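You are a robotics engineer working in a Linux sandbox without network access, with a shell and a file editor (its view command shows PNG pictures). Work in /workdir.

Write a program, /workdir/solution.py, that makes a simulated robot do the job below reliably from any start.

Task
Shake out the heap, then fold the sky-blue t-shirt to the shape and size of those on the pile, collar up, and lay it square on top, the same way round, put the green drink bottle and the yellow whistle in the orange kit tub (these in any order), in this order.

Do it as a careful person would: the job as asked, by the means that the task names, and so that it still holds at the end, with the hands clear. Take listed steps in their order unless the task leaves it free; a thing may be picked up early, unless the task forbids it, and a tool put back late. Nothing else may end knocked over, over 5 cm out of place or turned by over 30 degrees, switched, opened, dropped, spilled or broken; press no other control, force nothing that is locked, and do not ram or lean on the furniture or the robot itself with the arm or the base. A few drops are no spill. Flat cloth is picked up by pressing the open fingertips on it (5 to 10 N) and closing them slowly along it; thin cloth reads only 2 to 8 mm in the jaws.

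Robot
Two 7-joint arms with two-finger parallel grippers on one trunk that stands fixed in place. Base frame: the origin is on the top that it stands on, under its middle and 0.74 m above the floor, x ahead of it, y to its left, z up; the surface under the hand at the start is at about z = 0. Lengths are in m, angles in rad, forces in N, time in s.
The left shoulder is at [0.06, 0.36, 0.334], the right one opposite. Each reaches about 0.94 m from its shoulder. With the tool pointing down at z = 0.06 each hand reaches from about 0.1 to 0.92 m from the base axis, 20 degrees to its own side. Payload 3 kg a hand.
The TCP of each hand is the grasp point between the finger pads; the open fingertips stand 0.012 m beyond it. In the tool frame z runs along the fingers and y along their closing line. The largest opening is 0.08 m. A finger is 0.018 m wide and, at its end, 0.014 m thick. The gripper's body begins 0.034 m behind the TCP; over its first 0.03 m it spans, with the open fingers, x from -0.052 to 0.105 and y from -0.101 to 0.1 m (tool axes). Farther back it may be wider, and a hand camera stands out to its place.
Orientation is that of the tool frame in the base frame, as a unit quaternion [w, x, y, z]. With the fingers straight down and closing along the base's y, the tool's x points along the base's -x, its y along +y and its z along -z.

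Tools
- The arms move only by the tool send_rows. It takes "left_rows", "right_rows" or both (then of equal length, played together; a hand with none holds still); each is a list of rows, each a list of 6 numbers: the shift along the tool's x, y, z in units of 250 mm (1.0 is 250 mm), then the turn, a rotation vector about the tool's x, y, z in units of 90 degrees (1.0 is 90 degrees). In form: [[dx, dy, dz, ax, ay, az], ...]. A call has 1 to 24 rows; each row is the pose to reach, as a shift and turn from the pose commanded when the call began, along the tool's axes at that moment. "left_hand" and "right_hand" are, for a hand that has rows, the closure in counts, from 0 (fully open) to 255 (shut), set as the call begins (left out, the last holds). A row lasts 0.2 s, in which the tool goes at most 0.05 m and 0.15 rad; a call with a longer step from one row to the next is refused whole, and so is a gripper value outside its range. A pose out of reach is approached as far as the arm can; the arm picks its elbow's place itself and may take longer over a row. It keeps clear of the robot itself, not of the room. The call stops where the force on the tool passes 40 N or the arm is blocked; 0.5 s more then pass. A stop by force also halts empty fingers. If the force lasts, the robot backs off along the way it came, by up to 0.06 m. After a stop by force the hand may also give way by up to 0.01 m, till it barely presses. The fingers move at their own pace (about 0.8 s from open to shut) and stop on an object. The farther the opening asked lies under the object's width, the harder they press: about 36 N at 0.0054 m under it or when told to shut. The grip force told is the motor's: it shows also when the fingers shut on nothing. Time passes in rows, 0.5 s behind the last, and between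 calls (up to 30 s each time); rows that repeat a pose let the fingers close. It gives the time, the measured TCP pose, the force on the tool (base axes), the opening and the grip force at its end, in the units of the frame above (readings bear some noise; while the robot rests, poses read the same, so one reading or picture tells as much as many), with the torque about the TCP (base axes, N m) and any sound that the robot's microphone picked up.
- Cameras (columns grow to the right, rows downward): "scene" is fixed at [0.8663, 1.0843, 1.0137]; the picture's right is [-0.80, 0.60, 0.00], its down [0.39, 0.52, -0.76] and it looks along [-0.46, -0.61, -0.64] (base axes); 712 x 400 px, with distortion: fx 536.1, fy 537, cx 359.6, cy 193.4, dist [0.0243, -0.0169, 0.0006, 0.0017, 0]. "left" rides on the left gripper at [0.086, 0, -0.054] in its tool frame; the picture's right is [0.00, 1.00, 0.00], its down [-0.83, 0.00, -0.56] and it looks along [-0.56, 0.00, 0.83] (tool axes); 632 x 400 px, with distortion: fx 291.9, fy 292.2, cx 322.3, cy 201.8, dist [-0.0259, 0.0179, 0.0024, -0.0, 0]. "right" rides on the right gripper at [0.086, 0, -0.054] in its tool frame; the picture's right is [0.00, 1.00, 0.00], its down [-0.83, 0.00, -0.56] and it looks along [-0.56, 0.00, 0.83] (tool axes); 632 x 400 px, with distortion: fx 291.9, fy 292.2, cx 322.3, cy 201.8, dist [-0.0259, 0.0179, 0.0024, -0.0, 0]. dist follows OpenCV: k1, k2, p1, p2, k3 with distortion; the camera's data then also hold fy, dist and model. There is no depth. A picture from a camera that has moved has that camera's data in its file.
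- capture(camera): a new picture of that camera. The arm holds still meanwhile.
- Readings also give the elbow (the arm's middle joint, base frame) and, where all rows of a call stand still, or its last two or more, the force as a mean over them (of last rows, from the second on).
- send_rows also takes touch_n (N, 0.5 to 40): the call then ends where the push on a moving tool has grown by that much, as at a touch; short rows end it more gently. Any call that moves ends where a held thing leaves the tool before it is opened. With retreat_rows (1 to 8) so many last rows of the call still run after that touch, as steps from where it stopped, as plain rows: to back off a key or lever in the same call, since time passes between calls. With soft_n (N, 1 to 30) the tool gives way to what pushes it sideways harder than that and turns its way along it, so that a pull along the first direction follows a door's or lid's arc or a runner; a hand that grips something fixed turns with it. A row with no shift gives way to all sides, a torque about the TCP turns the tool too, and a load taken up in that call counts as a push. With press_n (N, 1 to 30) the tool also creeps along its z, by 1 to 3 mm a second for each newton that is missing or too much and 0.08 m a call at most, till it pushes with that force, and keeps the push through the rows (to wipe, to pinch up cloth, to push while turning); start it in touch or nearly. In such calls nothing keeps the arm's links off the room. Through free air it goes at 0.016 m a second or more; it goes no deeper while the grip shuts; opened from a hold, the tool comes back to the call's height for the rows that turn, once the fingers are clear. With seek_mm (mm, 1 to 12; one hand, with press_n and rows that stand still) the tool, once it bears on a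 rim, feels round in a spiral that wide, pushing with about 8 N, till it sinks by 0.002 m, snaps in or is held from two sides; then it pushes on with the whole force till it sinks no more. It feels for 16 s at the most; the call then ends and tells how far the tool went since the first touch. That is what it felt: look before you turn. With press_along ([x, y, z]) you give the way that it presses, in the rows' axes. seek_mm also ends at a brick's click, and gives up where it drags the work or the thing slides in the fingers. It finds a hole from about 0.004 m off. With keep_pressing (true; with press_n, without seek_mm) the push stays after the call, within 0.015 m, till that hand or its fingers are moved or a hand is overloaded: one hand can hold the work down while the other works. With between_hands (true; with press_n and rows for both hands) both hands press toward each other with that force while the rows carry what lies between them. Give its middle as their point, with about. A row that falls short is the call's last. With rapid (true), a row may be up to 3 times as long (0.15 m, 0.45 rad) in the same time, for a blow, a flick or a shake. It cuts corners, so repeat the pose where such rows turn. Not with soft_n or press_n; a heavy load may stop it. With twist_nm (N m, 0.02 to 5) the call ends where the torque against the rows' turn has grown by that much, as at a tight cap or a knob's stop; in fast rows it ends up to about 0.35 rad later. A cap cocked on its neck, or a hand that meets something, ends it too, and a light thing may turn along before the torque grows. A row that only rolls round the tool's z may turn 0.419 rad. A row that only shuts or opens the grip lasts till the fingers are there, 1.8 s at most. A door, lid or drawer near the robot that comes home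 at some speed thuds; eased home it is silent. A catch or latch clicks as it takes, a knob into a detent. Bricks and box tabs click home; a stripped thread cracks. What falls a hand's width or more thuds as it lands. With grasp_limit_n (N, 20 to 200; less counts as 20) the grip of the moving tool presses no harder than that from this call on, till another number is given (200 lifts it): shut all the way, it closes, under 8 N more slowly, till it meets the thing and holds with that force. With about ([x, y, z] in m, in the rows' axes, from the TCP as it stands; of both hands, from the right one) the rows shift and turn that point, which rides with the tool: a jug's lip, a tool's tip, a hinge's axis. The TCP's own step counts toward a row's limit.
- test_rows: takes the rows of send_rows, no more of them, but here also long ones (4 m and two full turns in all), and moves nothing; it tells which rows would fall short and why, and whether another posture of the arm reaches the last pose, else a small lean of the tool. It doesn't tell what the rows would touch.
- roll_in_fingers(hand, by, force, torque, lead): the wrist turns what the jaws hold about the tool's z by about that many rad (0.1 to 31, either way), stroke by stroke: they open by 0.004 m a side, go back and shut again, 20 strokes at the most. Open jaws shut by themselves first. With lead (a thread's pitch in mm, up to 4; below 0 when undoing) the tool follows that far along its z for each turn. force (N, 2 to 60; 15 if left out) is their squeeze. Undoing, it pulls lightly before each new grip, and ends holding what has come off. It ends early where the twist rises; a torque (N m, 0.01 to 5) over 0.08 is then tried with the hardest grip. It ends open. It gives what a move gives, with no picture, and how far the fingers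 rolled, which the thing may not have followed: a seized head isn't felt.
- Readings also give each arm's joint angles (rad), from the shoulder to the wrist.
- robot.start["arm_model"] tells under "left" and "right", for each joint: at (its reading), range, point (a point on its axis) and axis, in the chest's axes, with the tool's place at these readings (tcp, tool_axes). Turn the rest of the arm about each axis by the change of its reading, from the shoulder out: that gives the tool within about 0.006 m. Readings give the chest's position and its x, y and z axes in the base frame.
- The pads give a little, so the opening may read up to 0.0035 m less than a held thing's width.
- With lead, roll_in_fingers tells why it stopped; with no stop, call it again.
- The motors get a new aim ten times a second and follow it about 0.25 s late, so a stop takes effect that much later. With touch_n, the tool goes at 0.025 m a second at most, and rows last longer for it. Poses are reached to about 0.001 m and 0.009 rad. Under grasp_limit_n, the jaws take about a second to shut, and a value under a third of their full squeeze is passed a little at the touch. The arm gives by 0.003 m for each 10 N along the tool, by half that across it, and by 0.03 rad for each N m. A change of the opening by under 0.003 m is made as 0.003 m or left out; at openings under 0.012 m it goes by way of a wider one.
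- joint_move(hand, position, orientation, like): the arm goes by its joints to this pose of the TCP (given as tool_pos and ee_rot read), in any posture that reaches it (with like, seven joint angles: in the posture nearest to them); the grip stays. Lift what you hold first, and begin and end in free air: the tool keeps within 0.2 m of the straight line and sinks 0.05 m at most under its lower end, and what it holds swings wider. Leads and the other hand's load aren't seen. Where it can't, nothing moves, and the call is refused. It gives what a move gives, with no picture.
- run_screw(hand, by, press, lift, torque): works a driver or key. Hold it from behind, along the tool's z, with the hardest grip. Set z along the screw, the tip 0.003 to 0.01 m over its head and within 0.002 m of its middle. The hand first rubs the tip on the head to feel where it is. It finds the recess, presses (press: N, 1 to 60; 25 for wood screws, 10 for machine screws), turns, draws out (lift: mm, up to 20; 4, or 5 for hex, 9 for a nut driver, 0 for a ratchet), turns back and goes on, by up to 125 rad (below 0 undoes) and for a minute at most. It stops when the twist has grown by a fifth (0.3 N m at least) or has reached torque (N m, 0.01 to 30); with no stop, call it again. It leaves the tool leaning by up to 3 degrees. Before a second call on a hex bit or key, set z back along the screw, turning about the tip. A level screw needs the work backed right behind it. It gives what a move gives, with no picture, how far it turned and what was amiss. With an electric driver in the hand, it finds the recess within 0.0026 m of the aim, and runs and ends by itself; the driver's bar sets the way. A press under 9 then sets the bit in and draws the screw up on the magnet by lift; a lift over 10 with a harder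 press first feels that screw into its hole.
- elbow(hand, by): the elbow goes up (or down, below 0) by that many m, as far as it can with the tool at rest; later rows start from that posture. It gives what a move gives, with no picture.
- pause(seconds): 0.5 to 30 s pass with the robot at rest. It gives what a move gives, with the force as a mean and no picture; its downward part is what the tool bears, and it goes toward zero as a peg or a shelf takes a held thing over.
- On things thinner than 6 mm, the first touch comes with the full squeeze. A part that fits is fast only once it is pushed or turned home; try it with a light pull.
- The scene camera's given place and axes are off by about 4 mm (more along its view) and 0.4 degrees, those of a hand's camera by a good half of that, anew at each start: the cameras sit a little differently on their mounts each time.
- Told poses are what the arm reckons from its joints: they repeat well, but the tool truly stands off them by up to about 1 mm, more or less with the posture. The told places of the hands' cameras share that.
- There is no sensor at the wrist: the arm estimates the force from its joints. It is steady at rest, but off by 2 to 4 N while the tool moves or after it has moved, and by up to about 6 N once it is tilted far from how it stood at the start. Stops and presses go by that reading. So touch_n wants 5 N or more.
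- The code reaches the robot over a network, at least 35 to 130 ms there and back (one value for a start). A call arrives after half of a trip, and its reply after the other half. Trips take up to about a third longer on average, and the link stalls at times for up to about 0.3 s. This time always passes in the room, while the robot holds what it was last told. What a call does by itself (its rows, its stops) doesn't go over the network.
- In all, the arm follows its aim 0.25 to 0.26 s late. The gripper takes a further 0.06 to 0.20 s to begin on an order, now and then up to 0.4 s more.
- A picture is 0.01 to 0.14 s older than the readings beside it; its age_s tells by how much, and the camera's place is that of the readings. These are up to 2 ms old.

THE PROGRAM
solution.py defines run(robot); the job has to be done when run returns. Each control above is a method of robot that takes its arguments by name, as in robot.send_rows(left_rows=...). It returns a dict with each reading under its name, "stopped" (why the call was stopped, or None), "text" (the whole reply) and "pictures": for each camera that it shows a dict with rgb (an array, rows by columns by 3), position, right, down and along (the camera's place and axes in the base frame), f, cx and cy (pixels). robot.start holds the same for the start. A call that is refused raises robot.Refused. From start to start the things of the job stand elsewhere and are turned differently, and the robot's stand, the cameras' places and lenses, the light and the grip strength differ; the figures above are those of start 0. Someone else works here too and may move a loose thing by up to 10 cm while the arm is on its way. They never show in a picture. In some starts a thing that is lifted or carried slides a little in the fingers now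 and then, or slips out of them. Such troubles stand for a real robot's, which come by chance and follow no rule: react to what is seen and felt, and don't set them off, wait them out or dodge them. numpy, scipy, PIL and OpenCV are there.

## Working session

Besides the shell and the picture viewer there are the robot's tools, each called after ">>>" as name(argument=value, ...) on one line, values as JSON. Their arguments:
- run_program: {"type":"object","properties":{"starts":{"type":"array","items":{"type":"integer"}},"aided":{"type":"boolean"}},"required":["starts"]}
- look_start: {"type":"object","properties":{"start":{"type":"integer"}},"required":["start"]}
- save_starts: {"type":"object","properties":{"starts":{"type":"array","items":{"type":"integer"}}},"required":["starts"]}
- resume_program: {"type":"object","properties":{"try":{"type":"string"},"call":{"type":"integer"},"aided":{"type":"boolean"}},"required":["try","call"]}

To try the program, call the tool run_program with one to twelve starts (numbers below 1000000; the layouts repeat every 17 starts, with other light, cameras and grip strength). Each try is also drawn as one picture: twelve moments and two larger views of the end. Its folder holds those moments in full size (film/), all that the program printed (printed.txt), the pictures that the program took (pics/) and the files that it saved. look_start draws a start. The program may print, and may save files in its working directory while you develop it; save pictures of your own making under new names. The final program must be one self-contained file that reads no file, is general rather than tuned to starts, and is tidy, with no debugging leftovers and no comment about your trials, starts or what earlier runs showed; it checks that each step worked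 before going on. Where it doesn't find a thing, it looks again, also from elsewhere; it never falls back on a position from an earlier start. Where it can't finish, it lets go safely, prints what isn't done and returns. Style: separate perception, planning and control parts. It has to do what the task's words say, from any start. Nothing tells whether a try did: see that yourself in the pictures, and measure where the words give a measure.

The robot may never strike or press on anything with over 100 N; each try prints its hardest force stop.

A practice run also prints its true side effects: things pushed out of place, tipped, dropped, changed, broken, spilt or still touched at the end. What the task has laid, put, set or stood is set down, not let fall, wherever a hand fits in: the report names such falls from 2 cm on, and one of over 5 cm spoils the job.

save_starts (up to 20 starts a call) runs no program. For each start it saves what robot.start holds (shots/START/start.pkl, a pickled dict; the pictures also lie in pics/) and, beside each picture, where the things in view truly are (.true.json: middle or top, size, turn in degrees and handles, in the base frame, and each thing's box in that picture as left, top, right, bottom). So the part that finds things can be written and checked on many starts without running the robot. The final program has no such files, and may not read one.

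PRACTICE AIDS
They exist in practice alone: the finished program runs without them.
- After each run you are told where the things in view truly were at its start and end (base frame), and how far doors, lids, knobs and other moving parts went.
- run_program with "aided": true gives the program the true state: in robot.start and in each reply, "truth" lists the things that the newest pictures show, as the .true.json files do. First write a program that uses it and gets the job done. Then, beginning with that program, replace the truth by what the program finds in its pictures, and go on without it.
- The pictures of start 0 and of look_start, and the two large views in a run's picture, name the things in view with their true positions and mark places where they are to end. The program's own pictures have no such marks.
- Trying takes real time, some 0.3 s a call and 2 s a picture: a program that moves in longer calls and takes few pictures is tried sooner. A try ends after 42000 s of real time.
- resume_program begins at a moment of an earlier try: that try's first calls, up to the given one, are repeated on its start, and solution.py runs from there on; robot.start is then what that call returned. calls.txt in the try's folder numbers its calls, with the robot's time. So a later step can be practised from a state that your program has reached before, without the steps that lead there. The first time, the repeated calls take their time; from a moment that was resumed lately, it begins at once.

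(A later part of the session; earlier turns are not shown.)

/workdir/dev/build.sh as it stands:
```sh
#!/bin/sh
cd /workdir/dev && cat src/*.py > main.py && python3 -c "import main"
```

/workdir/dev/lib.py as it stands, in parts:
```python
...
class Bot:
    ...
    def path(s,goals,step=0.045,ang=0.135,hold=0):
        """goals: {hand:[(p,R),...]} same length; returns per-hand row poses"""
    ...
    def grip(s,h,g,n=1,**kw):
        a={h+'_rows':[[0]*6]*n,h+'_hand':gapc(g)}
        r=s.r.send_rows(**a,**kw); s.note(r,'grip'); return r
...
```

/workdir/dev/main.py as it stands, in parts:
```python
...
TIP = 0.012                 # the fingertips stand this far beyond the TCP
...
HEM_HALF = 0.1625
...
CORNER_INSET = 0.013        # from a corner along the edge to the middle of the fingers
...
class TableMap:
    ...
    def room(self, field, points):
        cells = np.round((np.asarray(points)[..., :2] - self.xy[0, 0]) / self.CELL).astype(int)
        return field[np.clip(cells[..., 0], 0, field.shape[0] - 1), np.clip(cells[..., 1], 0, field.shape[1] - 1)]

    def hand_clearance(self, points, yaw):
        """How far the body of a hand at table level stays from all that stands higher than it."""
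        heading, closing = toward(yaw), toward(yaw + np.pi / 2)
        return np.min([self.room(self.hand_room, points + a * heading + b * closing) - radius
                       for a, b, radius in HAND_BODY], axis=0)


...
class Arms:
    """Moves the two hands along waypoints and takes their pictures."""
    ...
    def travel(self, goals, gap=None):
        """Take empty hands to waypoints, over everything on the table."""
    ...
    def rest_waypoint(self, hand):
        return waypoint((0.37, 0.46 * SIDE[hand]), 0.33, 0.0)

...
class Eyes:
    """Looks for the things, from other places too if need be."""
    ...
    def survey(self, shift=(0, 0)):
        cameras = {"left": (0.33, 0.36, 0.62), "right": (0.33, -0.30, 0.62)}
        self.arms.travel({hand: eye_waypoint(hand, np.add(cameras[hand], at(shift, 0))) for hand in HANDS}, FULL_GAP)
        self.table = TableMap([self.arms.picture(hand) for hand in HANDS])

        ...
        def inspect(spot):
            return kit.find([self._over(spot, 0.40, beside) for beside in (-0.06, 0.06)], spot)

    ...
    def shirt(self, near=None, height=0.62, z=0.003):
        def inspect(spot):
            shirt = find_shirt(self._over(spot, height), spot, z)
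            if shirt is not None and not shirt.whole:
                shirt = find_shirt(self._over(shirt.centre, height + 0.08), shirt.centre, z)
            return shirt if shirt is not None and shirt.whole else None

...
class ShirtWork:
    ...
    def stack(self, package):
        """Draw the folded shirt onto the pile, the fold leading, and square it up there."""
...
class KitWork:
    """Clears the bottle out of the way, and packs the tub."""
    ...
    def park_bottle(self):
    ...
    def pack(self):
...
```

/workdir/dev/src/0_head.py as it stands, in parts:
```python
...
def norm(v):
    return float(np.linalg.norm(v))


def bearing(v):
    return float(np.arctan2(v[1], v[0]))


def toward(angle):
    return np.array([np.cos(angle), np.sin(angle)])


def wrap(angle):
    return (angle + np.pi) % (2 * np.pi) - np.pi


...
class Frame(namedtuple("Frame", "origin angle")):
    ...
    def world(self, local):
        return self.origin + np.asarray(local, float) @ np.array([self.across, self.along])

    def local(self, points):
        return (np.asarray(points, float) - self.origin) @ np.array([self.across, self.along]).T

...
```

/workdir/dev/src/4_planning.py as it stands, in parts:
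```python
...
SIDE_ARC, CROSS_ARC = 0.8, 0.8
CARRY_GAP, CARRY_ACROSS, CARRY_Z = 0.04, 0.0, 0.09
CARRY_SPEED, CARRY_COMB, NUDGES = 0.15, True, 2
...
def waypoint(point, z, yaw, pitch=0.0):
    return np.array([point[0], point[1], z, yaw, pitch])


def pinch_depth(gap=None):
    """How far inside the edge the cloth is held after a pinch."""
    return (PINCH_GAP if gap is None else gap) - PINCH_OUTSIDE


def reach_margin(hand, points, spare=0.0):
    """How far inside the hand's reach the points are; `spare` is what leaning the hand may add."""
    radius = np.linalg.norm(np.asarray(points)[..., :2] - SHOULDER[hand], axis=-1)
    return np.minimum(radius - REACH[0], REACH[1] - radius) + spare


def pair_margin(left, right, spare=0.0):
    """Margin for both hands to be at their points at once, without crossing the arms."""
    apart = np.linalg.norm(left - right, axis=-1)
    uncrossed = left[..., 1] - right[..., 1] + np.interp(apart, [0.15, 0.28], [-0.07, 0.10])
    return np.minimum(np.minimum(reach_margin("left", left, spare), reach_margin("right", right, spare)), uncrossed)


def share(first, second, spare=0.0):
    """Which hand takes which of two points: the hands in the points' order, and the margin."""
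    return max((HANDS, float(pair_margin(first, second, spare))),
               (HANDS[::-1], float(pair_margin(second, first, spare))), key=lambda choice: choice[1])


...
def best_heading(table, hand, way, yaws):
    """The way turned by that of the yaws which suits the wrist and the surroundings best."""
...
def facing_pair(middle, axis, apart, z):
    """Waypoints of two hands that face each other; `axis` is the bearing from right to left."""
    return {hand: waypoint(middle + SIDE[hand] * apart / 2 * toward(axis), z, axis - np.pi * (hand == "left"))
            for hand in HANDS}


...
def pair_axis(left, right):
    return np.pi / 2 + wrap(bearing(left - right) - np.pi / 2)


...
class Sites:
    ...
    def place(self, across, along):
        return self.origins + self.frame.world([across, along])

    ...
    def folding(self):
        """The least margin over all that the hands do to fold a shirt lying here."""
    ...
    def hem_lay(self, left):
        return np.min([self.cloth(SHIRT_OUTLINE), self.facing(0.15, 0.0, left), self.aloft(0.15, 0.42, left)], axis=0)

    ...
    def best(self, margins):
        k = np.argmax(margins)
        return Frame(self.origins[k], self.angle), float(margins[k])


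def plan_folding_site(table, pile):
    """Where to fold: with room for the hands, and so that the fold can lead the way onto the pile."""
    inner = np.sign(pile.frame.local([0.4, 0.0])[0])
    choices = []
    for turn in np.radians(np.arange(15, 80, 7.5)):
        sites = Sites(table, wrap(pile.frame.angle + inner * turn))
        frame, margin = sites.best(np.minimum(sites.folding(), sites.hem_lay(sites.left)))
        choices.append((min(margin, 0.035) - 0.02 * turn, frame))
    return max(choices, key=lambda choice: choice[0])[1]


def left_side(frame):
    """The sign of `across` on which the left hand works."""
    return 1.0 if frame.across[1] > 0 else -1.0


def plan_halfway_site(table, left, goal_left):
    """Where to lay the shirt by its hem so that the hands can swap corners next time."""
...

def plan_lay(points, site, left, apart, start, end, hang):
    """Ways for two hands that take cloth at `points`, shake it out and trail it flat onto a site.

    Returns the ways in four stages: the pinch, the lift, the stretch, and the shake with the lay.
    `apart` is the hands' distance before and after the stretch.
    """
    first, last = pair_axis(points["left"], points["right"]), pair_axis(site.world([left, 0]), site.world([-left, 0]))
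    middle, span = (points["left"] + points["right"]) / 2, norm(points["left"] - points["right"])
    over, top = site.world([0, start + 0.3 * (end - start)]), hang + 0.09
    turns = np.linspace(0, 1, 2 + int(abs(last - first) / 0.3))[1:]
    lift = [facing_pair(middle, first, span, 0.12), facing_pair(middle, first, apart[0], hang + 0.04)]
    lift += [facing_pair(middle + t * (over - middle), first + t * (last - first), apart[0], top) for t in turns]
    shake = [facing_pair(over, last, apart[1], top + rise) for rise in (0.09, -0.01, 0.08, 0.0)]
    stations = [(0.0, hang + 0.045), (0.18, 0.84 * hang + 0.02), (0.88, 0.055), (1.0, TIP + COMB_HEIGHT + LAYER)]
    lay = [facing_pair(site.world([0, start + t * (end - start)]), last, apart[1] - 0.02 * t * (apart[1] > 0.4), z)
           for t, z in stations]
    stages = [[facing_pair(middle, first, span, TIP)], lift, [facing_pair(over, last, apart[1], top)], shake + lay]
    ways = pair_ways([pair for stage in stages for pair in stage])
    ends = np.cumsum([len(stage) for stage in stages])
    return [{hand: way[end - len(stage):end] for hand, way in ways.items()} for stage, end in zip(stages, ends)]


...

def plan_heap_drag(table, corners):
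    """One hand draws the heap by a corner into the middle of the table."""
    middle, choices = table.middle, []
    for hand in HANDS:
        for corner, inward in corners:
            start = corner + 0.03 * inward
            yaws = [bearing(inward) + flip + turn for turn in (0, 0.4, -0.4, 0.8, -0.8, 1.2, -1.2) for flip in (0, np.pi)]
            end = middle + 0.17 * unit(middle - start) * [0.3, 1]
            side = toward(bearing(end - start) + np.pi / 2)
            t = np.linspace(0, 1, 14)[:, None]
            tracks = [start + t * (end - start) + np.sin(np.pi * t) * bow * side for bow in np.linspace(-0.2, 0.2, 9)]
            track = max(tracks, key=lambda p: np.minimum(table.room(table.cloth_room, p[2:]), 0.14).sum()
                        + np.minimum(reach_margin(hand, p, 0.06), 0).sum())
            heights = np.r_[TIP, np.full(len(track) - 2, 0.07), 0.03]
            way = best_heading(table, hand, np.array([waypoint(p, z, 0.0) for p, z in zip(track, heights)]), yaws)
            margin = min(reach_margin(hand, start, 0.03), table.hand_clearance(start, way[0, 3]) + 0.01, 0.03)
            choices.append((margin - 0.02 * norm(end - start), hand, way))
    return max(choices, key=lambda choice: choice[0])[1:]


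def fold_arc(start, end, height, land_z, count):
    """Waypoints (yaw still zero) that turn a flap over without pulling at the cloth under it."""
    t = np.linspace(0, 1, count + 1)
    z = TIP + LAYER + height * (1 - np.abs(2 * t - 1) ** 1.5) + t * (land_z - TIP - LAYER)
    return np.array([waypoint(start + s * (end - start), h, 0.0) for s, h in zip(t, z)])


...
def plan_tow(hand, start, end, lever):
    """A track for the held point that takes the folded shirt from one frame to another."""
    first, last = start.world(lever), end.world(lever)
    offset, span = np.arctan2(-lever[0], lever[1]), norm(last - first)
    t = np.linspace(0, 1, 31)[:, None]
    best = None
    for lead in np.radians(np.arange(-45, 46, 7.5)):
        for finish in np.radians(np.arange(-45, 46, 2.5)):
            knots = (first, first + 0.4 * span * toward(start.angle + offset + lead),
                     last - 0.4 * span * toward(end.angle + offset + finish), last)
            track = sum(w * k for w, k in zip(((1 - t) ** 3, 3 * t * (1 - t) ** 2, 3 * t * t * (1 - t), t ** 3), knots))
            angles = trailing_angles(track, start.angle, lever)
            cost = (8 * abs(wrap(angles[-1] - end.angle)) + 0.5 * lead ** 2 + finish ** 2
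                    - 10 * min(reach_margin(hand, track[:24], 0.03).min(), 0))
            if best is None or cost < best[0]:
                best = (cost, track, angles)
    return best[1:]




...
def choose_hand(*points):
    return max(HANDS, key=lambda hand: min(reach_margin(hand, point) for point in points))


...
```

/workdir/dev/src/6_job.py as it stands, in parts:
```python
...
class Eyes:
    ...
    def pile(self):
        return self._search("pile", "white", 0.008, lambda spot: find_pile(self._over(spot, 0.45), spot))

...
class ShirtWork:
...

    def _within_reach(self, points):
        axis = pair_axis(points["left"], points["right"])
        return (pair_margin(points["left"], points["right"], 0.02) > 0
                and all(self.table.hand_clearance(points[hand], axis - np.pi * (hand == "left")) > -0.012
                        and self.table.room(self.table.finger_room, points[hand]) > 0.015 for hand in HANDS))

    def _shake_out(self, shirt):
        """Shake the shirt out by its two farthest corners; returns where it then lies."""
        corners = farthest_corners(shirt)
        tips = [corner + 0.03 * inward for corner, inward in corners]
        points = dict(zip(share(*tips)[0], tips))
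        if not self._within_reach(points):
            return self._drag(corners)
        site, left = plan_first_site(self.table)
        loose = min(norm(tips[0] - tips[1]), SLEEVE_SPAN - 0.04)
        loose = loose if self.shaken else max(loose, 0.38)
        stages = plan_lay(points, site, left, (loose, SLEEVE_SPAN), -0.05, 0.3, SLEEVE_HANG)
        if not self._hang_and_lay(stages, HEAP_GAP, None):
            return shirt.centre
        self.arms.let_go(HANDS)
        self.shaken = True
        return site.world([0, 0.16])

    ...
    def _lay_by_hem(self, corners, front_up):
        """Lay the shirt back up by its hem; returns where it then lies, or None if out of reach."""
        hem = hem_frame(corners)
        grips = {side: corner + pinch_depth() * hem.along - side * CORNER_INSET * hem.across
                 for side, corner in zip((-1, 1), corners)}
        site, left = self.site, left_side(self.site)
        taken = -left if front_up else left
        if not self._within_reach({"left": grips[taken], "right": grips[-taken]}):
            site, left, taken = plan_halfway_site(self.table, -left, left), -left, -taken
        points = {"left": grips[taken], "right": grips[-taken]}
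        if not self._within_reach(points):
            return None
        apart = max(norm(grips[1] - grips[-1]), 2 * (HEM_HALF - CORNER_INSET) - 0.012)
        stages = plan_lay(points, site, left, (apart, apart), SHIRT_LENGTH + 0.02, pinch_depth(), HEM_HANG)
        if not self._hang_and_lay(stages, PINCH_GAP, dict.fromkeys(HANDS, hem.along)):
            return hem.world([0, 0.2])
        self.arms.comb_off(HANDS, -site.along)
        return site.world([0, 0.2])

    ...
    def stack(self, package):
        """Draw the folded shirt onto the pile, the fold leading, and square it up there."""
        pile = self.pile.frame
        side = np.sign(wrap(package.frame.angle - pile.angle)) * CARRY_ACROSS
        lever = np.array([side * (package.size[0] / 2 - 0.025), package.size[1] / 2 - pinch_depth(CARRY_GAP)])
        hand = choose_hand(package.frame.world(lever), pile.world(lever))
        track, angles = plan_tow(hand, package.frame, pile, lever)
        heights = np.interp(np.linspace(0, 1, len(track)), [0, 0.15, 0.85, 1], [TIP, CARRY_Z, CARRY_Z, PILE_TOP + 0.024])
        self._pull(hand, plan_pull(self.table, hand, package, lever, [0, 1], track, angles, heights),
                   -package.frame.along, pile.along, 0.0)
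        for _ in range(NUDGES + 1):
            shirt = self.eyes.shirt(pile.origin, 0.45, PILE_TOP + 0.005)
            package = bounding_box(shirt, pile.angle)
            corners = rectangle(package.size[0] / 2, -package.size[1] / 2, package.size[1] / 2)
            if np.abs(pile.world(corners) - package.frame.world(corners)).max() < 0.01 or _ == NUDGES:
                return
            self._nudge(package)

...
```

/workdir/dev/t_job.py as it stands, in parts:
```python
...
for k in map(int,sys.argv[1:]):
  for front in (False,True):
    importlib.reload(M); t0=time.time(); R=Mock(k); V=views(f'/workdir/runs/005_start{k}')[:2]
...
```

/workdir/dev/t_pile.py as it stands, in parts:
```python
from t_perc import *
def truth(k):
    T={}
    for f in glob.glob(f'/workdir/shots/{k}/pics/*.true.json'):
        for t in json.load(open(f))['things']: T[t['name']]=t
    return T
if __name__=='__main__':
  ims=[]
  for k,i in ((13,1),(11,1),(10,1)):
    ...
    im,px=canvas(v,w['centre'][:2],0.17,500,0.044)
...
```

```bash
cd /workdir/dev/src && python3 - <<'E'
p=open('4_planning.py').read()
a=p.index('def plan_heap_drag'); b=p.index('def fold_arc')
p=p[:a]+'''def plan_pair_grips(table, points, turns=(0,)):
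    """Waypoints for two hands to pinch at points, facing each other but for a turn; and the margin."""
    axis, grips = pair_axis(points["left"], points["right"]), {}
    margins = [pair_margin(points["left"], points["right"], 0.02)]
    for hand, point in points.items():
        yaws = [axis - np.pi * (hand == "left") + turn for turn in turns]
        rooms = [min(table.hand_clearance(point, yaw) + 0.012, 0.02) for yaw in yaws]
        grips[hand] = waypoint(point, TIP, yaws[int(np.argmax(rooms))])
        margins += [max(rooms), table.room(table.finger_room, point) - 0.015]
    return grips, float(min(margins))


def plan_heap_drag(table, corners):
    """One hand draws the heap by a corner to where both hands can take it."""
    t = np.linspace(0, 1, 14)[:, None]
    heights = np.r_[TIP, np.full(len(t) - 2, 0.07), 0.03]
    ends = [np.array([x, y]) for x in np.arange(0.32, 0.53, 0.05) for y in np.arange(-0.2, 0.21, 0.04)]
    choices = []
    for corner, inward in corners:
        start = corner + 0.03 * inward
        hand = choose_hand(start)

        def merit(track):
            tail = track[np.argmin(np.abs(np.linalg.norm(track - track[-1], axis=1) - 0.38))]
            points = dict(zip(share(tail, track[-1])[0], (tail, track[-1])))
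            return (min(plan_pair_grips(table, points)[1], reach_margin(hand, track, 0.06).min())
                    + 0.1 * np.minimum(table.room(table.cloth_room, track[2:]), 0.14).mean()
                    + 0.1 * min(table.room(table.cloth_room, tail), table.room(table.cloth_room, track[-1]), 0.16))

        track = max((start + t * (end - start) + np.sin(np.pi * t) * bow * toward(bearing(end - start) + np.pi / 2)
                     for end in ends for bow in (-0.12, -0.06, 0, 0.06, 0.12)), key=merit)
        yaws = [bearing(inward) + flip + turn for turn in (0, 0.4, -0.4, 0.8, -0.8, 1.2, -1.2) for flip in (0, np.pi)]
        way = best_heading(table, hand, np.array([waypoint(p, z, 0.0) for p, z in zip(track, heights)]), yaws)
        margin = min(reach_margin(hand, start, 0.03), table.hand_clearance(start, way[0, 3]) + 0.01, 0.03)
        choices.append((margin - 0.02 * norm(start - table.middle), hand, way))
    return max(choices, key=lambda choice: choice[0])[1:]


'''+p[b:]
p=p.replace('''def plan_lay(points, site, left, apart, start, end, hang):
    """Ways for two hands that take cloth at `points`,''','''def plan_lay(grips, site, left, apart, start, end, hang):
    """Ways for two hands that take cloth at `grips`,''')
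p=p.replace('''    first, last = pair_axis(points["left"]''','''    points = {hand: grip[:2] for hand, grip in grips.items()}
    first, last = pair_axis(points["left"]''')
p=p.replace("stages = [[facing_pair(middle, first, span, TIP)], lift,","stages = [[grips], lift,")
p=p.replace('''        frame, margin = sites.best(np.minimum(sites.folding(), sites.hem_lay(sites.left)))
        choices.append((min(margin, 0.035) - 0.02 * turn, frame))
    return max(choices, key=lambda choice: choice[0])[1]''','''        margins = np.minimum(sites.folding(), sites.hem_lay(sites.left))
        detour = np.linalg.norm(sites.place(0, 0.07) - pile.frame.world([inner * 0.22, -0.24]), axis=1)
        frame, merit = sites.best(np.minimum(margins, 0.022) + 0.1 * margins - 0.04 * detour)
        choices.append((merit - 0.01 * turn, frame))
    return max(choices, key=lambda choice: choice[0])[1]''')
p=p.replace("for lead in np.radians(np.arange(-45, 46, 7.5)):","for lead in np.radians(np.arange(-60, 61, 10)):")
p=p.replace("CARRY_GAP, CARRY_ACROSS, CARRY_Z = 0.04, 0.0, 0.09","CARRY_GAP, CARRY_ACROSS, CARRY_Z = 0.04, 1.0, 0.09")
open('4_planning.py','w').write(p)
p=open('6_job.py').read()
a=p.index('    def _within_reach'); b=p.index('    def _shake_out')
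p=p[:a]+p[b:]
p=p.replace('''        points = dict(zip(share(*tips)[0], tips))
        if not self._within_reach(points):''','''        grips, margin = plan_pair_grips(self.table, dict(zip(share(*tips)[0], tips)), (0, 0.5, -0.5, 1, -1))
        if margin < 0:''')
p=p.replace("stages = plan_lay(points, site","stages = plan_lay(grips, site")
a=p.index('        grips = {side: corner + pinch_depth()'); b=p.index('        stages = plan_lay(grips, site, left, (apart, apart)')
p=p[:a]+'''        points = {side: corner + pinch_depth() * hem.along - side * CORNER_INSET * hem.across
                  for side, corner in zip((-1, 1), corners)}
        site, left = self.site, left_side(self.site)
        taken = -left if front_up else left
        grips, margin = plan_pair_grips(self.table, {"left": points[taken], "right": points[-taken]})
        if margin < 0:
            site, left = plan_halfway_site(self.table, -left, left), -left
            grips, margin = plan_pair_grips(self.table, {"left": points[-taken], "right": points[taken]})
        if margin < 0:
            return None
        apart = max(norm(points[1] - points[-1]), 2 * (HEM_HALF - CORNER_INSET) - 0.012)
'''+p[b:]
p=p.replace("side = np.sign(wrap(package.frame.angle - pile.angle)) * CARRY_ACROSS","side = -np.sign(pile.local(package.frame.origin)[0]) * CARRY_ACROSS")
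open('6_job.py','w').write(p)
E
cd ..; ./build.sh; sed -i 's/for front in (False,True):/for front in (k%2==1,):/' t_job.py;  timeout 560 python3 t_job.py 2 3 5 6 7 8 13 16 10 11 0 15
```

```text
start 2 front False
  lay at [0.51 0.02] -100 left 1
  lay at [0.28 0.07] -42 left -1.0
  tow right [ 0.34 -0.09] [ 0.34 -0.38] [ 0.55 -0.56] angle err -0.5
  calls 54 t 107 cpu 3 bad 0 []
start 3 front True
  lay at [ 0.44 -0.15] 80 left -1
  lay at [0.25 0.08] -35 left -1.0
  tow right [ 0.33 -0.07] [ 0.43 -0.3 ] [ 0.65 -0.45] angle err -0.1
  calls 54 t 114 cpu 3 bad 0 []
start 5 front True
  lay at [0.46 0.17] -90 left -1
  lay at [0.28 0.14] -42 left -1.0
  tow right [ 0.34 -0.02] [ 0.42 -0.27] [ 0.65 -0.43] angle err 0.1
  calls 54 t 116 cpu 3 bad 0 []
start 6 front False
  lay at [0.46 0.07] -90 left 1
  lay at [0.28 0.06] -35 left -1.0
  tow right [ 0.36 -0.09] [ 0.42 -0.36] [ 0.64 -0.52] angle err 0.1
  calls 54 t 113 cpu 2 bad 0 []
start 7 front True
  lay at [0.46 0.17] -90 left -1
  lay at [0.33 0.2 ] -20 left -1.0
  tow right [0.45 0.08] [ 0.4  -0.23] [ 0.58 -0.4 ] angle err -3.6
  calls 54 t 118 cpu 3 bad 0 []
start 8 front False
  lay at [0.5  0.04] -100 left 1
  lay at [0.27 0.11] -42 left -1.0
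  tow right [ 0.33 -0.05] [ 0.33 -0.34] [ 0.54 -0.51] angle err -0.3
  calls 54 t 113 cpu 3 bad 0 []
start 13 front True
  lay at [ 0.46 -0.17] 90 left -1
  lay at [0.25 0.08] -35 left -1.0
  tow right [ 0.33 -0.07] [ 0.45 -0.29] [ 0.66 -0.45] angle err -0.3
  calls 54 t 113 cpu 2 bad 0 []
start 16 front False
  lay at [0.46 0.08] -90 left 1
  lay at [0.29 0.14] -42 left -1.0
  tow right [ 0.35 -0.02] [ 0.37 -0.29] [ 0.6  -0.47] angle err -0.1
  calls 54 t 113 cpu 2 bad 0 []
start 10 front False
  drag right [ 0.35 -0.48  0.01  0.35  0.  ] [0.52 0.04 0.03 0.35 0.  ]
  drag left [ 0.52  0.04  0.01 -2.14  0.  ] [ 0.42  0.    0.03 -2.14  0.  ]
  drag left [ 0.42 -0.    0.01 -0.92  0.  ] [ 0.32 -0.2   0.03 -0.92  0.  ]
  drag left [ 0.32 -0.2   0.01 -4.15  0.  ] [ 0.32 -0.2   0.03 -4.15  0.  ]
  lay at [0.48 0.09] -100 left 1
  lay at [0.24 0.04] -35 left -1.0
  tow right [ 0.32 -0.11] [ 0.41 -0.36] [ 0.63 -0.52] angle err -0.2
  calls 82 t 170 cpu 4 bad 0 []
start 11 front True
  drag right [ 0.35 -0.4   0.01  0.5   0.  ] [0.32 0.16 0.03 0.5  0.  ]
  lay at [ 0.43 -0.07] 90 left 1
  lay at [0.27 0.12] -35 left -1.0
  tow right [ 0.35 -0.03] [ 0.43 -0.28] [ 0.65 -0.44] angle err -0.1
  calls 61 t 127 cpu 3 bad 0 []
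start 0 front False
  drag left [ 0.29  0.6   0.01 -2.71  0.  ] [ 0.42  0.08  0.03 -2.71  0.  ]
  lay at [ 0.5  -0.01] 100 left 1
  lay at [ 0.58 -0.02] 128 left 1.0
  tow left [0.54 0.14] [0.33 0.42] [0.04 0.65] angle err 0.3
  calls 61 t 135 cpu 3 bad 0 []
start 15 front True
  drag left [ 0.4   0.69  0.01 -0.41  0.  ] [ 0.32  0.04  0.03 -0.41  0.  ]
  lay at [ 0.48 -0.07] 100 left 1
  lay at [0.56 0.02] 135 left 1.0
  tow left [0.5  0.17] [0.29 0.43] [0.02 0.64] angle err 0.1
  calls 62 t 135 cpu 3 bad 0 []
```

```bash
cd /workdir/dev && python3 - <<'E'
p=open('src/4_planning.py').read()
a=p.index('        def merit(track):'); b=p.index('        track = max((start + t')
p=p[:a]+'''        def merit(track):
            behind = np.linalg.norm(track - track[-1], axis=1)
            tails = [track[np.argmin(np.abs(behind - length))] for length in (0.3, 0.43)]
            grips = [plan_pair_grips(table, dict(zip(share(tail, track[-1])[0], (tail, track[-1])))) for tail in tails]
            return (min(grips[0][1], grips[1][1], reach_margin(hand, track, 0.06).min())
                    + 0.1 * np.minimum(table.room(table.cloth_room, track[2:]), 0.14).mean()
                    + 0.1 * min(*table.room(table.cloth_room, np.array(tails + [track[-1]])), 0.16))

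'''+p[b:]
open('src/4_planning.py','w').write(p)
E
./build.sh; cat > spy.py <<'E'
"""Practice harness: logs every call, with the true state when there is one."""
import sys,time,os,re,traceback,inspect,pickle
import numpy as np
np.set_printoptions(precision=3,suppress=True,linewidth=200)
def start_no(): return int(re.search(r'start(\d+)',os.getcwd()).group(1))
class Spy:
    def __init__(s,robot,limit=None):
        s.r=robot; s.start=robot.start; s.Refused=robot.Refused; s.n=0; s.t0=time.time(); s.truth={}; s.shown=None; s.limit=limit; s.hist=[]
        s.see(robot.start)
    def see(s,r):
        for t in r.get('truth') or []: s.truth[t['name']]=t
    def __getattr__(s,name):
        f=getattr(s.r,name)
        def call(**kw):
            who='/'.join(fr.function for fr in inspect.stack(0)[1:6][::-1] if fr.function not in ('move','go','<lambda>','<listcomp>','inspect','_search','run','_over'))
            r=f(**kw); s.n+=1; s.see(r)
            if name=='capture': print(f'[{s.n}] capture {kw["camera"]} {who}')
            elif 'left_tool_pos' in r:
                hs=[h for h in ('left','right') if h+'_rows' in kw or kw.get('hand')==h]
                print(f"[{s.n}] {who} t={r['t']} real={time.time()-s.t0:.0f} "+' '.join(f"{h[0].upper()}={np.array(r[h+'_tool_pos'])} F={np.round(r[h+'_force']).astype(int)} g={r[h+'_finger_gap']}" for h in hs)+(f" STOP={r['stopped']}" if r['stopped'] else '')+(' '+name if name!='send_rows' else ''))
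                extra=[x for x in r['text'].split('\n') if x and not x.startswith(('left_','right_','chest','t:','left joints','right joints','taken'))]
                if extra and not r['stopped']: print('     ',[e[:200] for e in extra])
            else: print(f'[{s.n}] {name}',r['text'][:200])
            sh=s.truth.get('sky-blue t-shirt')
            if sh:
                line='h0 %s h1 %s s2 %s s3 %s n %s open %s top %s'%(*sh['own_corners'],sh.get('neck'),sh['lies_open'],sh['top_z'])
                if line!=s.shown and name!='capture': print('        ',line); s.shown=line
            if name=='capture': s.hist.append((s.n,dict(s.truth))); pickle.dump(s.hist,open('truth.pkl','wb'))
            return r
        return call
def logged(f):
    def run(robot):
        out=sys.stdout; sys.stdout=open('log.txt','w',buffering=1)
        try: f(Spy(robot)); msg='ok'
        except Exception: traceback.print_exc(file=sys.stdout); msg=traceback.format_exc()[-200:]
        sys.stdout=out; print(msg)
    return run
def tell(obj,name,fmt=lambda r:r):
    f=getattr(obj,name)
    def g(*a,**k):
        r=f(*a,**k); print('  >>',name,None if r is None else fmt(r)); return r
    setattr(obj,name,g)
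E
cat > ../solution.py <<'E'
import sys; sys.path.insert(0,'/workdir/dev')
from spy import *
import main as M
@logged
def run(robot):
    arms=M.Arms(robot); eyes=M.Eyes(arms); kit=M.KitWork(arms,eyes)
    for n in ('item','tub','pile'): tell(eyes,n)
    tell(M,'plan_parking'); tell(M,'plan_transfer'); tell(M,'triangulate')
    eyes.survey()
    try: kit.park_bottle()
    except M.Trouble as e: print('TROUBLE',e)
    try: eyes.pile(); eyes.shirt(None,0.45)
    except M.Trouble as e: print('TROUBLE',e)
    try: kit.pack()
    except M.Trouble as e: print('TROUBLE',e)
    arms.travel({hand: arms.rest_waypoint(hand) for hand in M.HANDS}, 0.08)
E
```

```text
(no output)
```

>>> run_program(starts=[0,1,2,4,9,10,11,12,13,14,15,16], aided=true)

```text
start 0: the program ran to its end; ended at 33 s after 34 calls; force stops 0; side effects: none; picture: runs/008_start0/film.png
truly, at the start (base frame, m): sky-blue t-shirt middle [0.371, 0.65, 0.032], its own corners (two of the hem, then the upper outer ends) [[0.368, 0.571, 0.001], [0.367, 0.643, 0.001], [0.474, 0.69, 0.001], [0.289, 0.602, 0.001]], the middle of its top edge [0.401, 0.731, 0.005], 21% lying open; green drink bottle middle [0.243, 0.091, 0.07], turned 150.0 degrees; tub top [0.137, -0.11, 0.012], turned -90.0 degrees; yellow whistle middle [0.251, -0.194, 0.018], turned -34.0 degrees; folded white t-shirt middle [0.106, 0.566, 0.039], turned -89.0 degrees; folded blue t-shirt middle [0.104, 0.57, 0.018], turned -91.0 degrees; shirt board middle [0.103, 0.569, 0.004], turned -90.0 degrees
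truly, at the end (base frame, m): sky-blue t-shirt middle [0.371, 0.65, 0.032], its own corners (two of the hem, then the upper outer ends) [[0.368, 0.571, 0.001], [0.367, 0.643, 0.001], [0.474, 0.69, 0.001], [0.289, 0.602, 0.001]], the middle of its top edge [0.401, 0.731, 0.005], 21% lying open; green drink bottle middle [0.243, 0.091, 0.07], turned 150.0 degrees; tub top [0.137, -0.11, 0.012], turned -90.0 degrees; yellow whistle middle [0.251, -0.194, 0.018], turned -34.0 degrees; folded white t-shirt middle [0.106, 0.566, 0.039], turned -89.0 degrees; folded blue t-shirt middle [0.104, 0.57, 0.018], turned -91.0 degrees; shirt board middle [0.103, 0.569, 0.004], turned -90.0 degrees
ok

start 1: the program ran to its end; ended at 57 s after 55 calls; force stops 0; side effects: none; picture: runs/008_start1/film.png
truly, at the start (base frame, m): sky-blue t-shirt middle [0.513, 0.064, 0.032], its own corners (two of the hem, then the upper outer ends) [[0.434, 0.06, 0.001], [0.506, 0.069, 0.001], [0.562, -0.034, 0.001], [0.458, 0.141, 0.001]], the middle of its top edge [0.597, 0.042, 0.005], 20% lying open; green drink bottle middle [0.471, 0.221, 0.027], turned -172.0 degrees; tub top [0.563, 0.415, 0.012], turned 94.0 degrees; yellow whistle middle [0.443, 0.469, 0.018], turned 155.0 degrees; orange kit tub middle [0.563, 0.415, 0.033], turned 94.0 degrees; football kit board middle [0.52, 0.412, 0.004], turned 94.0 degrees
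truly, at the end (base frame, m): sky-blue t-shirt middle [0.513, 0.064, 0.032], its own corners (two of the hem, then the upper outer ends) [[0.434, 0.06, 0.001], [0.506, 0.069, 0.001], [0.562, -0.034, 0.001], [0.458, 0.141, 0.001]], the middle of its top edge [0.597, 0.042, 0.005], 20% lying open; green drink bottle middle [0.216, 0.744, 0.027], turned 0.0 degrees; tub top [0.563, 0.415, 0.012], turned 94.0 degrees; yellow whistle middle [0.443, 0.469, 0.018], turned 155.0 degrees; football kit board middle [0.52, 0.412, 0.004], turned 94.0 degrees; orange kit tub middle [0.563, 0.415, 0.033], turned 94.0 degrees; folded white t-shirt middle [0.568, -0.31, 0.039], turned 102.0 degrees; folded blue t-shirt middle [0.569, -0.319, 0.018], turned 100.0 degrees; shirt board middle [0.572, -0.312, 0.004], turned 101.0 degrees
ok

start 2: the program ran to its end; ended at 56 s after 69 calls; force stops 0; side effects: none; picture: runs/008_start2/film.png
truly, at the start (base frame, m): sky-blue t-shirt middle [0.513, -0.086, 0.032], its own corners (two of the hem, then the upper outer ends) [[0.434, -0.09, 0.001], [0.506, -0.081, 0.001], [0.562, -0.184, 0.001], [0.458, -0.009, 0.001]], the middle of its top edge [0.597, -0.108, 0.005], 20% lying open; green drink bottle middle [0.466, 0.195, 0.078], turned 94.0 degrees; tub top [0.579, 0.254, 0.012], turned 94.0 degrees; yellow whistle middle [0.428, 0.3, 0.019], turned 99.0 degrees; orange kit tub middle [0.579, 0.254, 0.033], turned 94.0 degrees; football kit board middle [0.537, 0.251, 0.004], turned 94.0 degrees
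truly, at the end (base frame, m): sky-blue t-shirt middle [0.513, -0.086, 0.032], its own corners (two of the hem, then the upper outer ends) [[0.434, -0.09, 0.001], [0.506, -0.081, 0.001], [0.562, -0.184, 0.001], [0.458, -0.009, 0.001]], the middle of its top edge [0.597, -0.108, 0.005], 20% lying open; green drink bottle middle [0.466, 0.195, 0.078], turned 94.0 degrees; tub top [0.579, 0.254, 0.012], turned 94.0 degrees; yellow whistle middle [0.428, 0.3, 0.019], turned 99.0 degrees; folded white t-shirt middle [0.463, -0.477, 0.039], turned 96.0 degrees; folded blue t-shirt middle [0.463, -0.484, 0.018], turned 93.0 degrees; shirt board middle [0.466, -0.48, 0.004], turned 94.0 degrees; football kit board middle [0.537, 0.251, 0.004], turned 94.0 degrees; orange kit tub middle [0.579, 0.254, 0.033], turned 94.0 degrees
ok

start 4: the program ran to its end; ended at 54 s after 54 calls; force stops 0; side effects: none; picture: runs/008_start4/film.png
truly, at the start (base frame, m): sky-blue t-shirt middle [0.317, -0.488, 0.032], its own corners (two of the hem, then the upper outer ends) [[0.327, -0.409, 0.001], [0.321, -0.482, 0.001], [0.21, -0.517, 0.001], [0.403, -0.449, 0.001]], the middle of its top edge [0.278, -0.566, 0.005], 21% lying open; green drink bottle middle [0.478, 0.095, 0.027], turned -174.0 degrees; tub top [0.562, 0.299, 0.012], turned 93.0 degrees; yellow whistle middle [0.417, 0.376, 0.018], turned 144.0 degrees; orange kit tub middle [0.562, 0.299, 0.033], turned 93.0 degrees; football kit board middle [0.519, 0.297, 0.004], turned 93.0 degrees; folded white t-shirt middle [0.588, -0.439, 0.039], turned 96.0 degrees; folded blue t-shirt middle [0.588, -0.446, 0.018], turned 93.0 degrees; shirt board middle [0.591, -0.442, 0.004], turned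 95.0 degrees
truly, at the end (base frame, m): sky-blue t-shirt middle [0.317, -0.488, 0.032], its own corners (two of the hem, then the upper outer ends) [[0.327, -0.409, 0.001], [0.321, -0.482, 0.001], [0.21, -0.517, 0.001], [0.403, -0.449, 0.001]], the middle of its top edge [0.278, -0.566, 0.005], 21% lying open; green drink bottle middle [0.212, 0.658, 0.027], turned -46.0 degrees; tub top [0.562, 0.299, 0.012], turned 93.0 degrees; yellow whistle middle [0.417, 0.376, 0.018], turned 144.0 degrees; folded white t-shirt middle [0.588, -0.439, 0.039], turned 96.0 degrees; folded blue t-shirt middle [0.588, -0.446, 0.018], turned 93.0 degrees; football kit board middle [0.519, 0.297, 0.004], turned 93.0 degrees; shirt board middle [0.591, -0.442, 0.004], turned 95.0 degrees; orange kit tub middle [0.562, 0.299, 0.033], turned 93.0 degrees
ok

start 9: the program ran to its end; ended at 96 s after 88 calls; force stops 0; side effects: none; picture: runs/008_start9/film.png
truly, at the start (base frame, m): sky-blue t-shirt middle [0.317, -0.449, 0.032], its own corners (two of the hem, then the upper outer ends) [[0.299, -0.372, 0.001], [0.319, -0.442, 0.001], [0.228, -0.514, 0.001], [0.383, -0.383, 0.001]], the middle of its top edge [0.308, -0.536, 0.005], 20% lying open; green drink bottle middle [0.52, 0.175, 0.027], turned 4.0 degrees; tub top [0.563, 0.36, 0.012], turned 90.0 degrees; yellow whistle middle [0.416, 0.462, 0.01], turned -99.0 degrees; orange kit tub middle [0.563, 0.36, 0.033], turned 90.0 degrees; football kit board middle [0.52, 0.36, 0.004], turned 90.0 degrees; folded white t-shirt middle [0.593, -0.33, 0.039], turned 94.0 degrees; folded blue t-shirt middle [0.592, -0.335, 0.018], turned 92.0 degrees; shirt board middle [0.596, -0.333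, 0.004], turned 93.0 degrees
truly, at the end (base frame, m): sky-blue t-shirt middle [0.317, -0.449, 0.032], its own corners (two of the hem, then the upper outer ends) [[0.299, -0.372, 0.001], [0.319, -0.442, 0.001], [0.228, -0.514, 0.001], [0.383, -0.383, 0.001]], the middle of its top edge [0.308, -0.536, 0.005], 20% lying open; green drink bottle middle [0.216, 0.702, 0.027], turned 134.0 degrees; tub top [0.573, 0.367, 0.012], turned 88.0 degrees; yellow whistle middle [0.597, 0.417, 0.022], turned 170.0 degrees; football kit board middle [0.52, 0.36, 0.004], turned 90.0 degrees; orange kit tub middle [0.573, 0.367, 0.033], turned 88.0 degrees; folded white t-shirt middle [0.593, -0.33, 0.039], turned 94.0 degrees; folded blue t-shirt middle [0.592, -0.335, 0.018], turned 92.0 degrees; shirt board middle [0.596, -0.333, 0.004], turned 93.0 degrees
ok

start 10: the program ran to its end; ended at 90 s after 114 calls; force stops 1, the hardest at 40 N; side effects: none; picture: runs/008_start10/film.png
truly, at the start (base frame, m): sky-blue t-shirt middle [0.263, -0.51, 0.032], its own corners (two of the hem, then the upper outer ends) [[0.281, -0.433, 0.001], [0.268, -0.505, 0.001], [0.155, -0.531, 0.001], [0.352, -0.479, 0.001]], the middle of its top edge [0.218, -0.585, 0.005], 20% lying open; green drink bottle middle [0.408, 0.211, 0.078], turned 86.0 degrees; tub top [0.529, 0.253, 0.012], turned 86.0 degrees; yellow whistle middle [0.429, 0.363, 0.011], turned -129.0 degrees; folded white t-shirt middle [0.54, -0.451, 0.039], turned 93.0 degrees; folded blue t-shirt middle [0.54, -0.456, 0.018], turned 90.0 degrees; shirt board middle [0.543, -0.454, 0.004], turned 92.0 degrees; orange kit tub middle [0.529, 0.253, 0.033], turned 86.0 degrees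; football kit board middle [0.486, 0.256, 0.004], turned 86.0 degrees
truly, at the end (base frame, m): sky-blue t-shirt middle [0.263, -0.51, 0.032], its own corners (two of the hem, then the upper outer ends) [[0.281, -0.433, 0.001], [0.268, -0.505, 0.001], [0.155, -0.531, 0.001], [0.352, -0.479, 0.001]], the middle of its top edge [0.218, -0.585, 0.005], 20% lying open; green drink bottle middle [0.408, 0.21, 0.078], turned 86.0 degrees; tub top [0.539, 0.263, 0.012], turned 85.0 degrees; yellow whistle middle [0.568, 0.313, 0.035], turned 162.0 degrees; folded white t-shirt middle [0.54, -0.451, 0.039], turned 93.0 degrees; folded blue t-shirt middle [0.54, -0.456, 0.018], turned 90.0 degrees; shirt board middle [0.543, -0.454, 0.004], turned 92.0 degrees; football kit board middle [0.486, 0.255, 0.004], turned 86.0 degrees; orange kit tub middle [0.539, 0.263, 0.033], turned 85.0 degrees
ok

start 11: the program ran to its end; ended at 60 s after 69 calls; force stops 0; side effects: none; picture: runs/008_start11/film.png
truly, at the start (base frame, m): sky-blue t-shirt middle [0.274, -0.459, 0.032], its own corners (two of the hem, then the upper outer ends) [[0.27, -0.38, 0.001], [0.278, -0.452, 0.001], [0.176, -0.509, 0.001], [0.351, -0.404, 0.001]], the middle of its top edge [0.252, -0.543, 0.005], 20% lying open; green drink bottle middle [0.442, 0.204, 0.07], turned 81.0 degrees; tub top [0.517, 0.366, 0.012], turned 89.0 degrees; yellow whistle middle [0.406, 0.439, 0.018], turned 15.0 degrees; orange kit tub middle [0.517, 0.366, 0.033], turned 89.0 degrees; football kit board middle [0.474, 0.367, 0.004], turned 89.0 degrees; folded white t-shirt middle [0.55, -0.374, 0.039], turned 94.0 degrees; folded blue t-shirt middle [0.549, -0.38, 0.018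], turned 92.0 degrees; shirt board middle [0.553, -0.377, 0.004], turned 93.0 degrees
truly, at the end (base frame, m): sky-blue t-shirt middle [0.274, -0.459, 0.032], its own corners (two of the hem, then the upper outer ends) [[0.27, -0.38, 0.001], [0.278, -0.452, 0.001], [0.176, -0.509, 0.001], [0.351, -0.404, 0.001]], the middle of its top edge [0.252, -0.543, 0.005], 20% lying open; green drink bottle middle [0.442, 0.204, 0.07], turned 81.0 degrees; tub top [0.517, 0.366, 0.012], turned 89.0 degrees; yellow whistle middle [0.406, 0.439, 0.018], turned 15.0 degrees; folded white t-shirt middle [0.55, -0.374, 0.039], turned 94.0 degrees; orange kit tub middle [0.517, 0.366, 0.033], turned 89.0 degrees; football kit board middle [0.474, 0.367, 0.004], turned 89.0 degrees; folded blue t-shirt middle [0.549, -0.38, 0.018], turned 92.0 degrees; shirt board middle [0.553, -0.377, 0.004], turned 93.0 degrees
ok

start 12: the program ran to its end; ended at 120 s after 129 calls; force stops 0; side effects: none; picture: runs/008_start12/film.png
truly, at the start (base frame, m): sky-blue t-shirt middle [0.513, -0.086, 0.032], its own corners (two of the hem, then the upper outer ends) [[0.434, -0.09, 0.001], [0.506, -0.081, 0.001], [0.562, -0.184, 0.001], [0.458, -0.009, 0.001]], the middle of its top edge [0.597, -0.108, 0.005], 20% lying open; green drink bottle middle [0.497, 0.11, 0.07], turned -9.0 degrees; tub top [0.563, 0.26, 0.012], turned 90.0 degrees; yellow whistle middle [0.413, 0.352, 0.015], turned -60.0 degrees; orange kit tub middle [0.563, 0.26, 0.033], turned 90.0 degrees; football kit board middle [0.52, 0.26, 0.004], turned 90.0 degrees
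truly, at the end (base frame, m): sky-blue t-shirt middle [0.513, -0.086, 0.032], its own corners (two of the hem, then the upper outer ends) [[0.434, -0.09, 0.001], [0.506, -0.081, 0.001], [0.562, -0.184, 0.001], [0.458, -0.009, 0.001]], the middle of its top edge [0.597, -0.108, 0.005], 20% lying open; green drink bottle middle [0.497, 0.11, 0.07], turned -9.0 degrees; tub top [0.571, 0.263, 0.012], turned 89.0 degrees; yellow whistle middle [0.595, 0.315, 0.035], turned 168.0 degrees; folded white t-shirt middle [0.559, -0.484, 0.039], turned 116.0 degrees; folded blue t-shirt middle [0.562, -0.484, 0.018], turned 113.0 degrees; shirt board middle [0.563, -0.486, 0.004], turned 115.0 degrees; football kit board middle [0.521, 0.258, 0.004], turned 91.0 degrees; orange kit tub middle [0.571, 0.263, 0.033], turned 89.0 degrees
ok

start 13: the program ran to its end; ended at 46 s after 61 calls; force stops 0; side effects: none; picture: runs/008_start13/film.png
truly, at the start (base frame, m): sky-blue t-shirt middle [0.513, -0.036, 0.032], its own corners (two of the hem, then the upper outer ends) [[0.434, -0.04, 0.001], [0.506, -0.031, 0.001], [0.562, -0.134, 0.001], [0.458, 0.041, 0.001]], the middle of its top edge [0.597, -0.058, 0.005], 20% lying open; green drink bottle middle [0.445, 0.26, 0.078], turned 90.0 degrees; tub top [0.563, 0.31, 0.012], turned 90.0 degrees; yellow whistle middle [0.462, 0.336, 0.018], turned -141.0 degrees; orange kit tub middle [0.563, 0.31, 0.033], turned 90.0 degrees; football kit board middle [0.52, 0.31, 0.004], turned 90.0 degrees; folded white t-shirt middle [0.566, -0.378, 0.039], turned 104.0 degrees; folded blue t-shirt middle [0.567, -0.387, 0.018], turned 101.0 degrees; shirt board middle [0.569, -0.38, 0.004],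 turned 103.0 degrees
truly, at the end (base frame, m): sky-blue t-shirt middle [0.513, -0.036, 0.032], its own corners (two of the hem, then the upper outer ends) [[0.434, -0.04, 0.001], [0.506, -0.031, 0.001], [0.562, -0.134, 0.001], [0.458, 0.041, 0.001]], the middle of its top edge [0.597, -0.058, 0.005], 20% lying open; green drink bottle middle [0.445, 0.26, 0.078], turned 90.0 degrees; tub top [0.563, 0.31, 0.012], turned 90.0 degrees; yellow whistle middle [0.462, 0.336, 0.018], turned -141.0 degrees; folded white t-shirt middle [0.566, -0.378, 0.039], turned 104.0 degrees; folded blue t-shirt middle [0.567, -0.387, 0.018], turned 101.0 degrees; football kit board middle [0.52, 0.31, 0.004], turned 90.0 degrees; shirt board middle [0.569, -0.38, 0.004], turned 103.0 degrees; orange kit tub middle [0.563, 0.31, 0.033], turned 90.0 degrees
ok

start 14: the program ran to its end; ended at 52 s after 69 calls; force stops 0; side effects: none; picture: runs/008_start14/film.png
truly, at the start (base frame, m): sky-blue t-shirt middle [0.513, 0.064, 0.032], its own corners (two of the hem, then the upper outer ends) [[0.434, 0.06, 0.001], [0.506, 0.069, 0.001], [0.562, -0.034, 0.001], [0.458, 0.141, 0.001]], the middle of its top edge [0.597, 0.042, 0.005], 20% lying open; green drink bottle middle [0.457, 0.246, 0.07], turned -156.0 degrees; tub top [0.572, 0.409, 0.012], turned 93.0 degrees; yellow whistle middle [0.396, 0.474, 0.012], turned 140.0 degrees; football kit board middle [0.529, 0.407, 0.004], turned 93.0 degrees; orange kit tub middle [0.572, 0.409, 0.033], turned 93.0 degrees
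truly, at the end (base frame, m): sky-blue t-shirt middle [0.513, 0.064, 0.032], its own corners (two of the hem, then the upper outer ends) [[0.434, 0.06, 0.001], [0.506, 0.069, 0.001], [0.562, -0.034, 0.001], [0.458, 0.141, 0.001]], the middle of its top edge [0.597, 0.042, 0.005], 20% lying open; green drink bottle middle [0.457, 0.246, 0.07], turned -156.0 degrees; tub top [0.572, 0.409, 0.012], turned 93.0 degrees; yellow whistle middle [0.396, 0.474, 0.012], turned 140.0 degrees; football kit board middle [0.529, 0.407, 0.004], turned 93.0 degrees; orange kit tub middle [0.572, 0.409, 0.033], turned 93.0 degrees; folded white t-shirt middle [0.579, -0.347, 0.039], turned 104.0 degrees; folded blue t-shirt middle [0.58, -0.356, 0.018], turned 102.0 degrees; shirt board middle [0.582, -0.349, 0.004], turned 103.0 degrees
ok

start 15: the program ran to its end; ended at 27 s after 29 calls; force stops 0; side effects: none; picture: runs/008_start15/film.png
truly, at the start (base frame, m): sky-blue t-shirt middle [0.308, 0.635, 0.032], its own corners (two of the hem, then the upper outer ends) [[0.312, 0.556, 0.001], [0.304, 0.628, 0.001], [0.407, 0.684, 0.001], [0.231, 0.58, 0.001]], the middle of its top edge [0.331, 0.719, 0.005], 21% lying open; green drink bottle middle [0.205, -0.109, 0.078], turned -85.0 degrees; tub top [0.092, -0.168, 0.012], turned -85.0 degrees; yellow whistle middle [0.217, -0.243, 0.018], turned -50.0 degrees
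truly, at the end (base frame, m): sky-blue t-shirt middle [0.308, 0.635, 0.032], its own corners (two of the hem, then the upper outer ends) [[0.312, 0.556, 0.001], [0.304, 0.628, 0.001], [0.407, 0.684, 0.001], [0.231, 0.58, 0.001]], the middle of its top edge [0.331, 0.719, 0.005], 21% lying open; green drink bottle middle [0.205, -0.109, 0.078], turned -85.0 degrees; tub top [0.092, -0.168, 0.012], turned -85.0 degrees; yellow whistle middle [0.217, -0.243, 0.018], turned -50.0 degrees; folded white t-shirt middle [0.056, 0.576, 0.039], turned -88.0 degrees
ok

start 16: the program ran to its end; ended at 58 s after 69 calls; force stops 0; side effects: none; picture: runs/008_start16/film.png
truly, at the start (base frame, m): sky-blue t-shirt middle [0.507, -0.054, 0.032], its own corners (two of the hem, then the upper outer ends) [[0.586, -0.05, 0.001], [0.514, -0.059, 0.001], [0.458, 0.044, 0.001], [0.562, -0.131, 0.001]], the middle of its top edge [0.423, -0.032, 0.005], 21% lying open; green drink bottle middle [0.461, 0.264, 0.078], turned 90.0 degrees; tub top [0.579, 0.314, 0.012], turned 90.0 degrees; yellow whistle middle [0.481, 0.358, 0.018], turned -77.0 degrees; orange kit tub middle [0.579, 0.314, 0.033], turned 90.0 degrees; football kit board middle [0.536, 0.314, 0.004], turned 90.0 degrees
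truly, at the end (base frame, m): sky-blue t-shirt middle [0.507, -0.054, 0.032], its own corners (two of the hem, then the upper outer ends) [[0.586, -0.05, 0.001], [0.514, -0.059, 0.001], [0.458, 0.044, 0.001], [0.562, -0.131, 0.001]], the middle of its top edge [0.423, -0.032, 0.005], 21% lying open; green drink bottle middle [0.461, 0.264, 0.078], turned 90.0 degrees; tub top [0.579, 0.314, 0.012], turned 90.0 degrees; yellow whistle middle [0.481, 0.358, 0.018], turned -77.0 degrees; folded white t-shirt middle [0.504, -0.392, 0.039], turned 78.0 degrees; folded blue t-shirt middle [0.506, -0.393, 0.018], turned 76.0 degrees; shirt board middle [0.506, -0.396, 0.004], turned 77.0 degrees; football kit board middle [0.536, 0.314, 0.004], turned 90.0 degrees; orange kit tub middle [0.579, 0.314, 0.033], turned 90.0 degrees
ok
```

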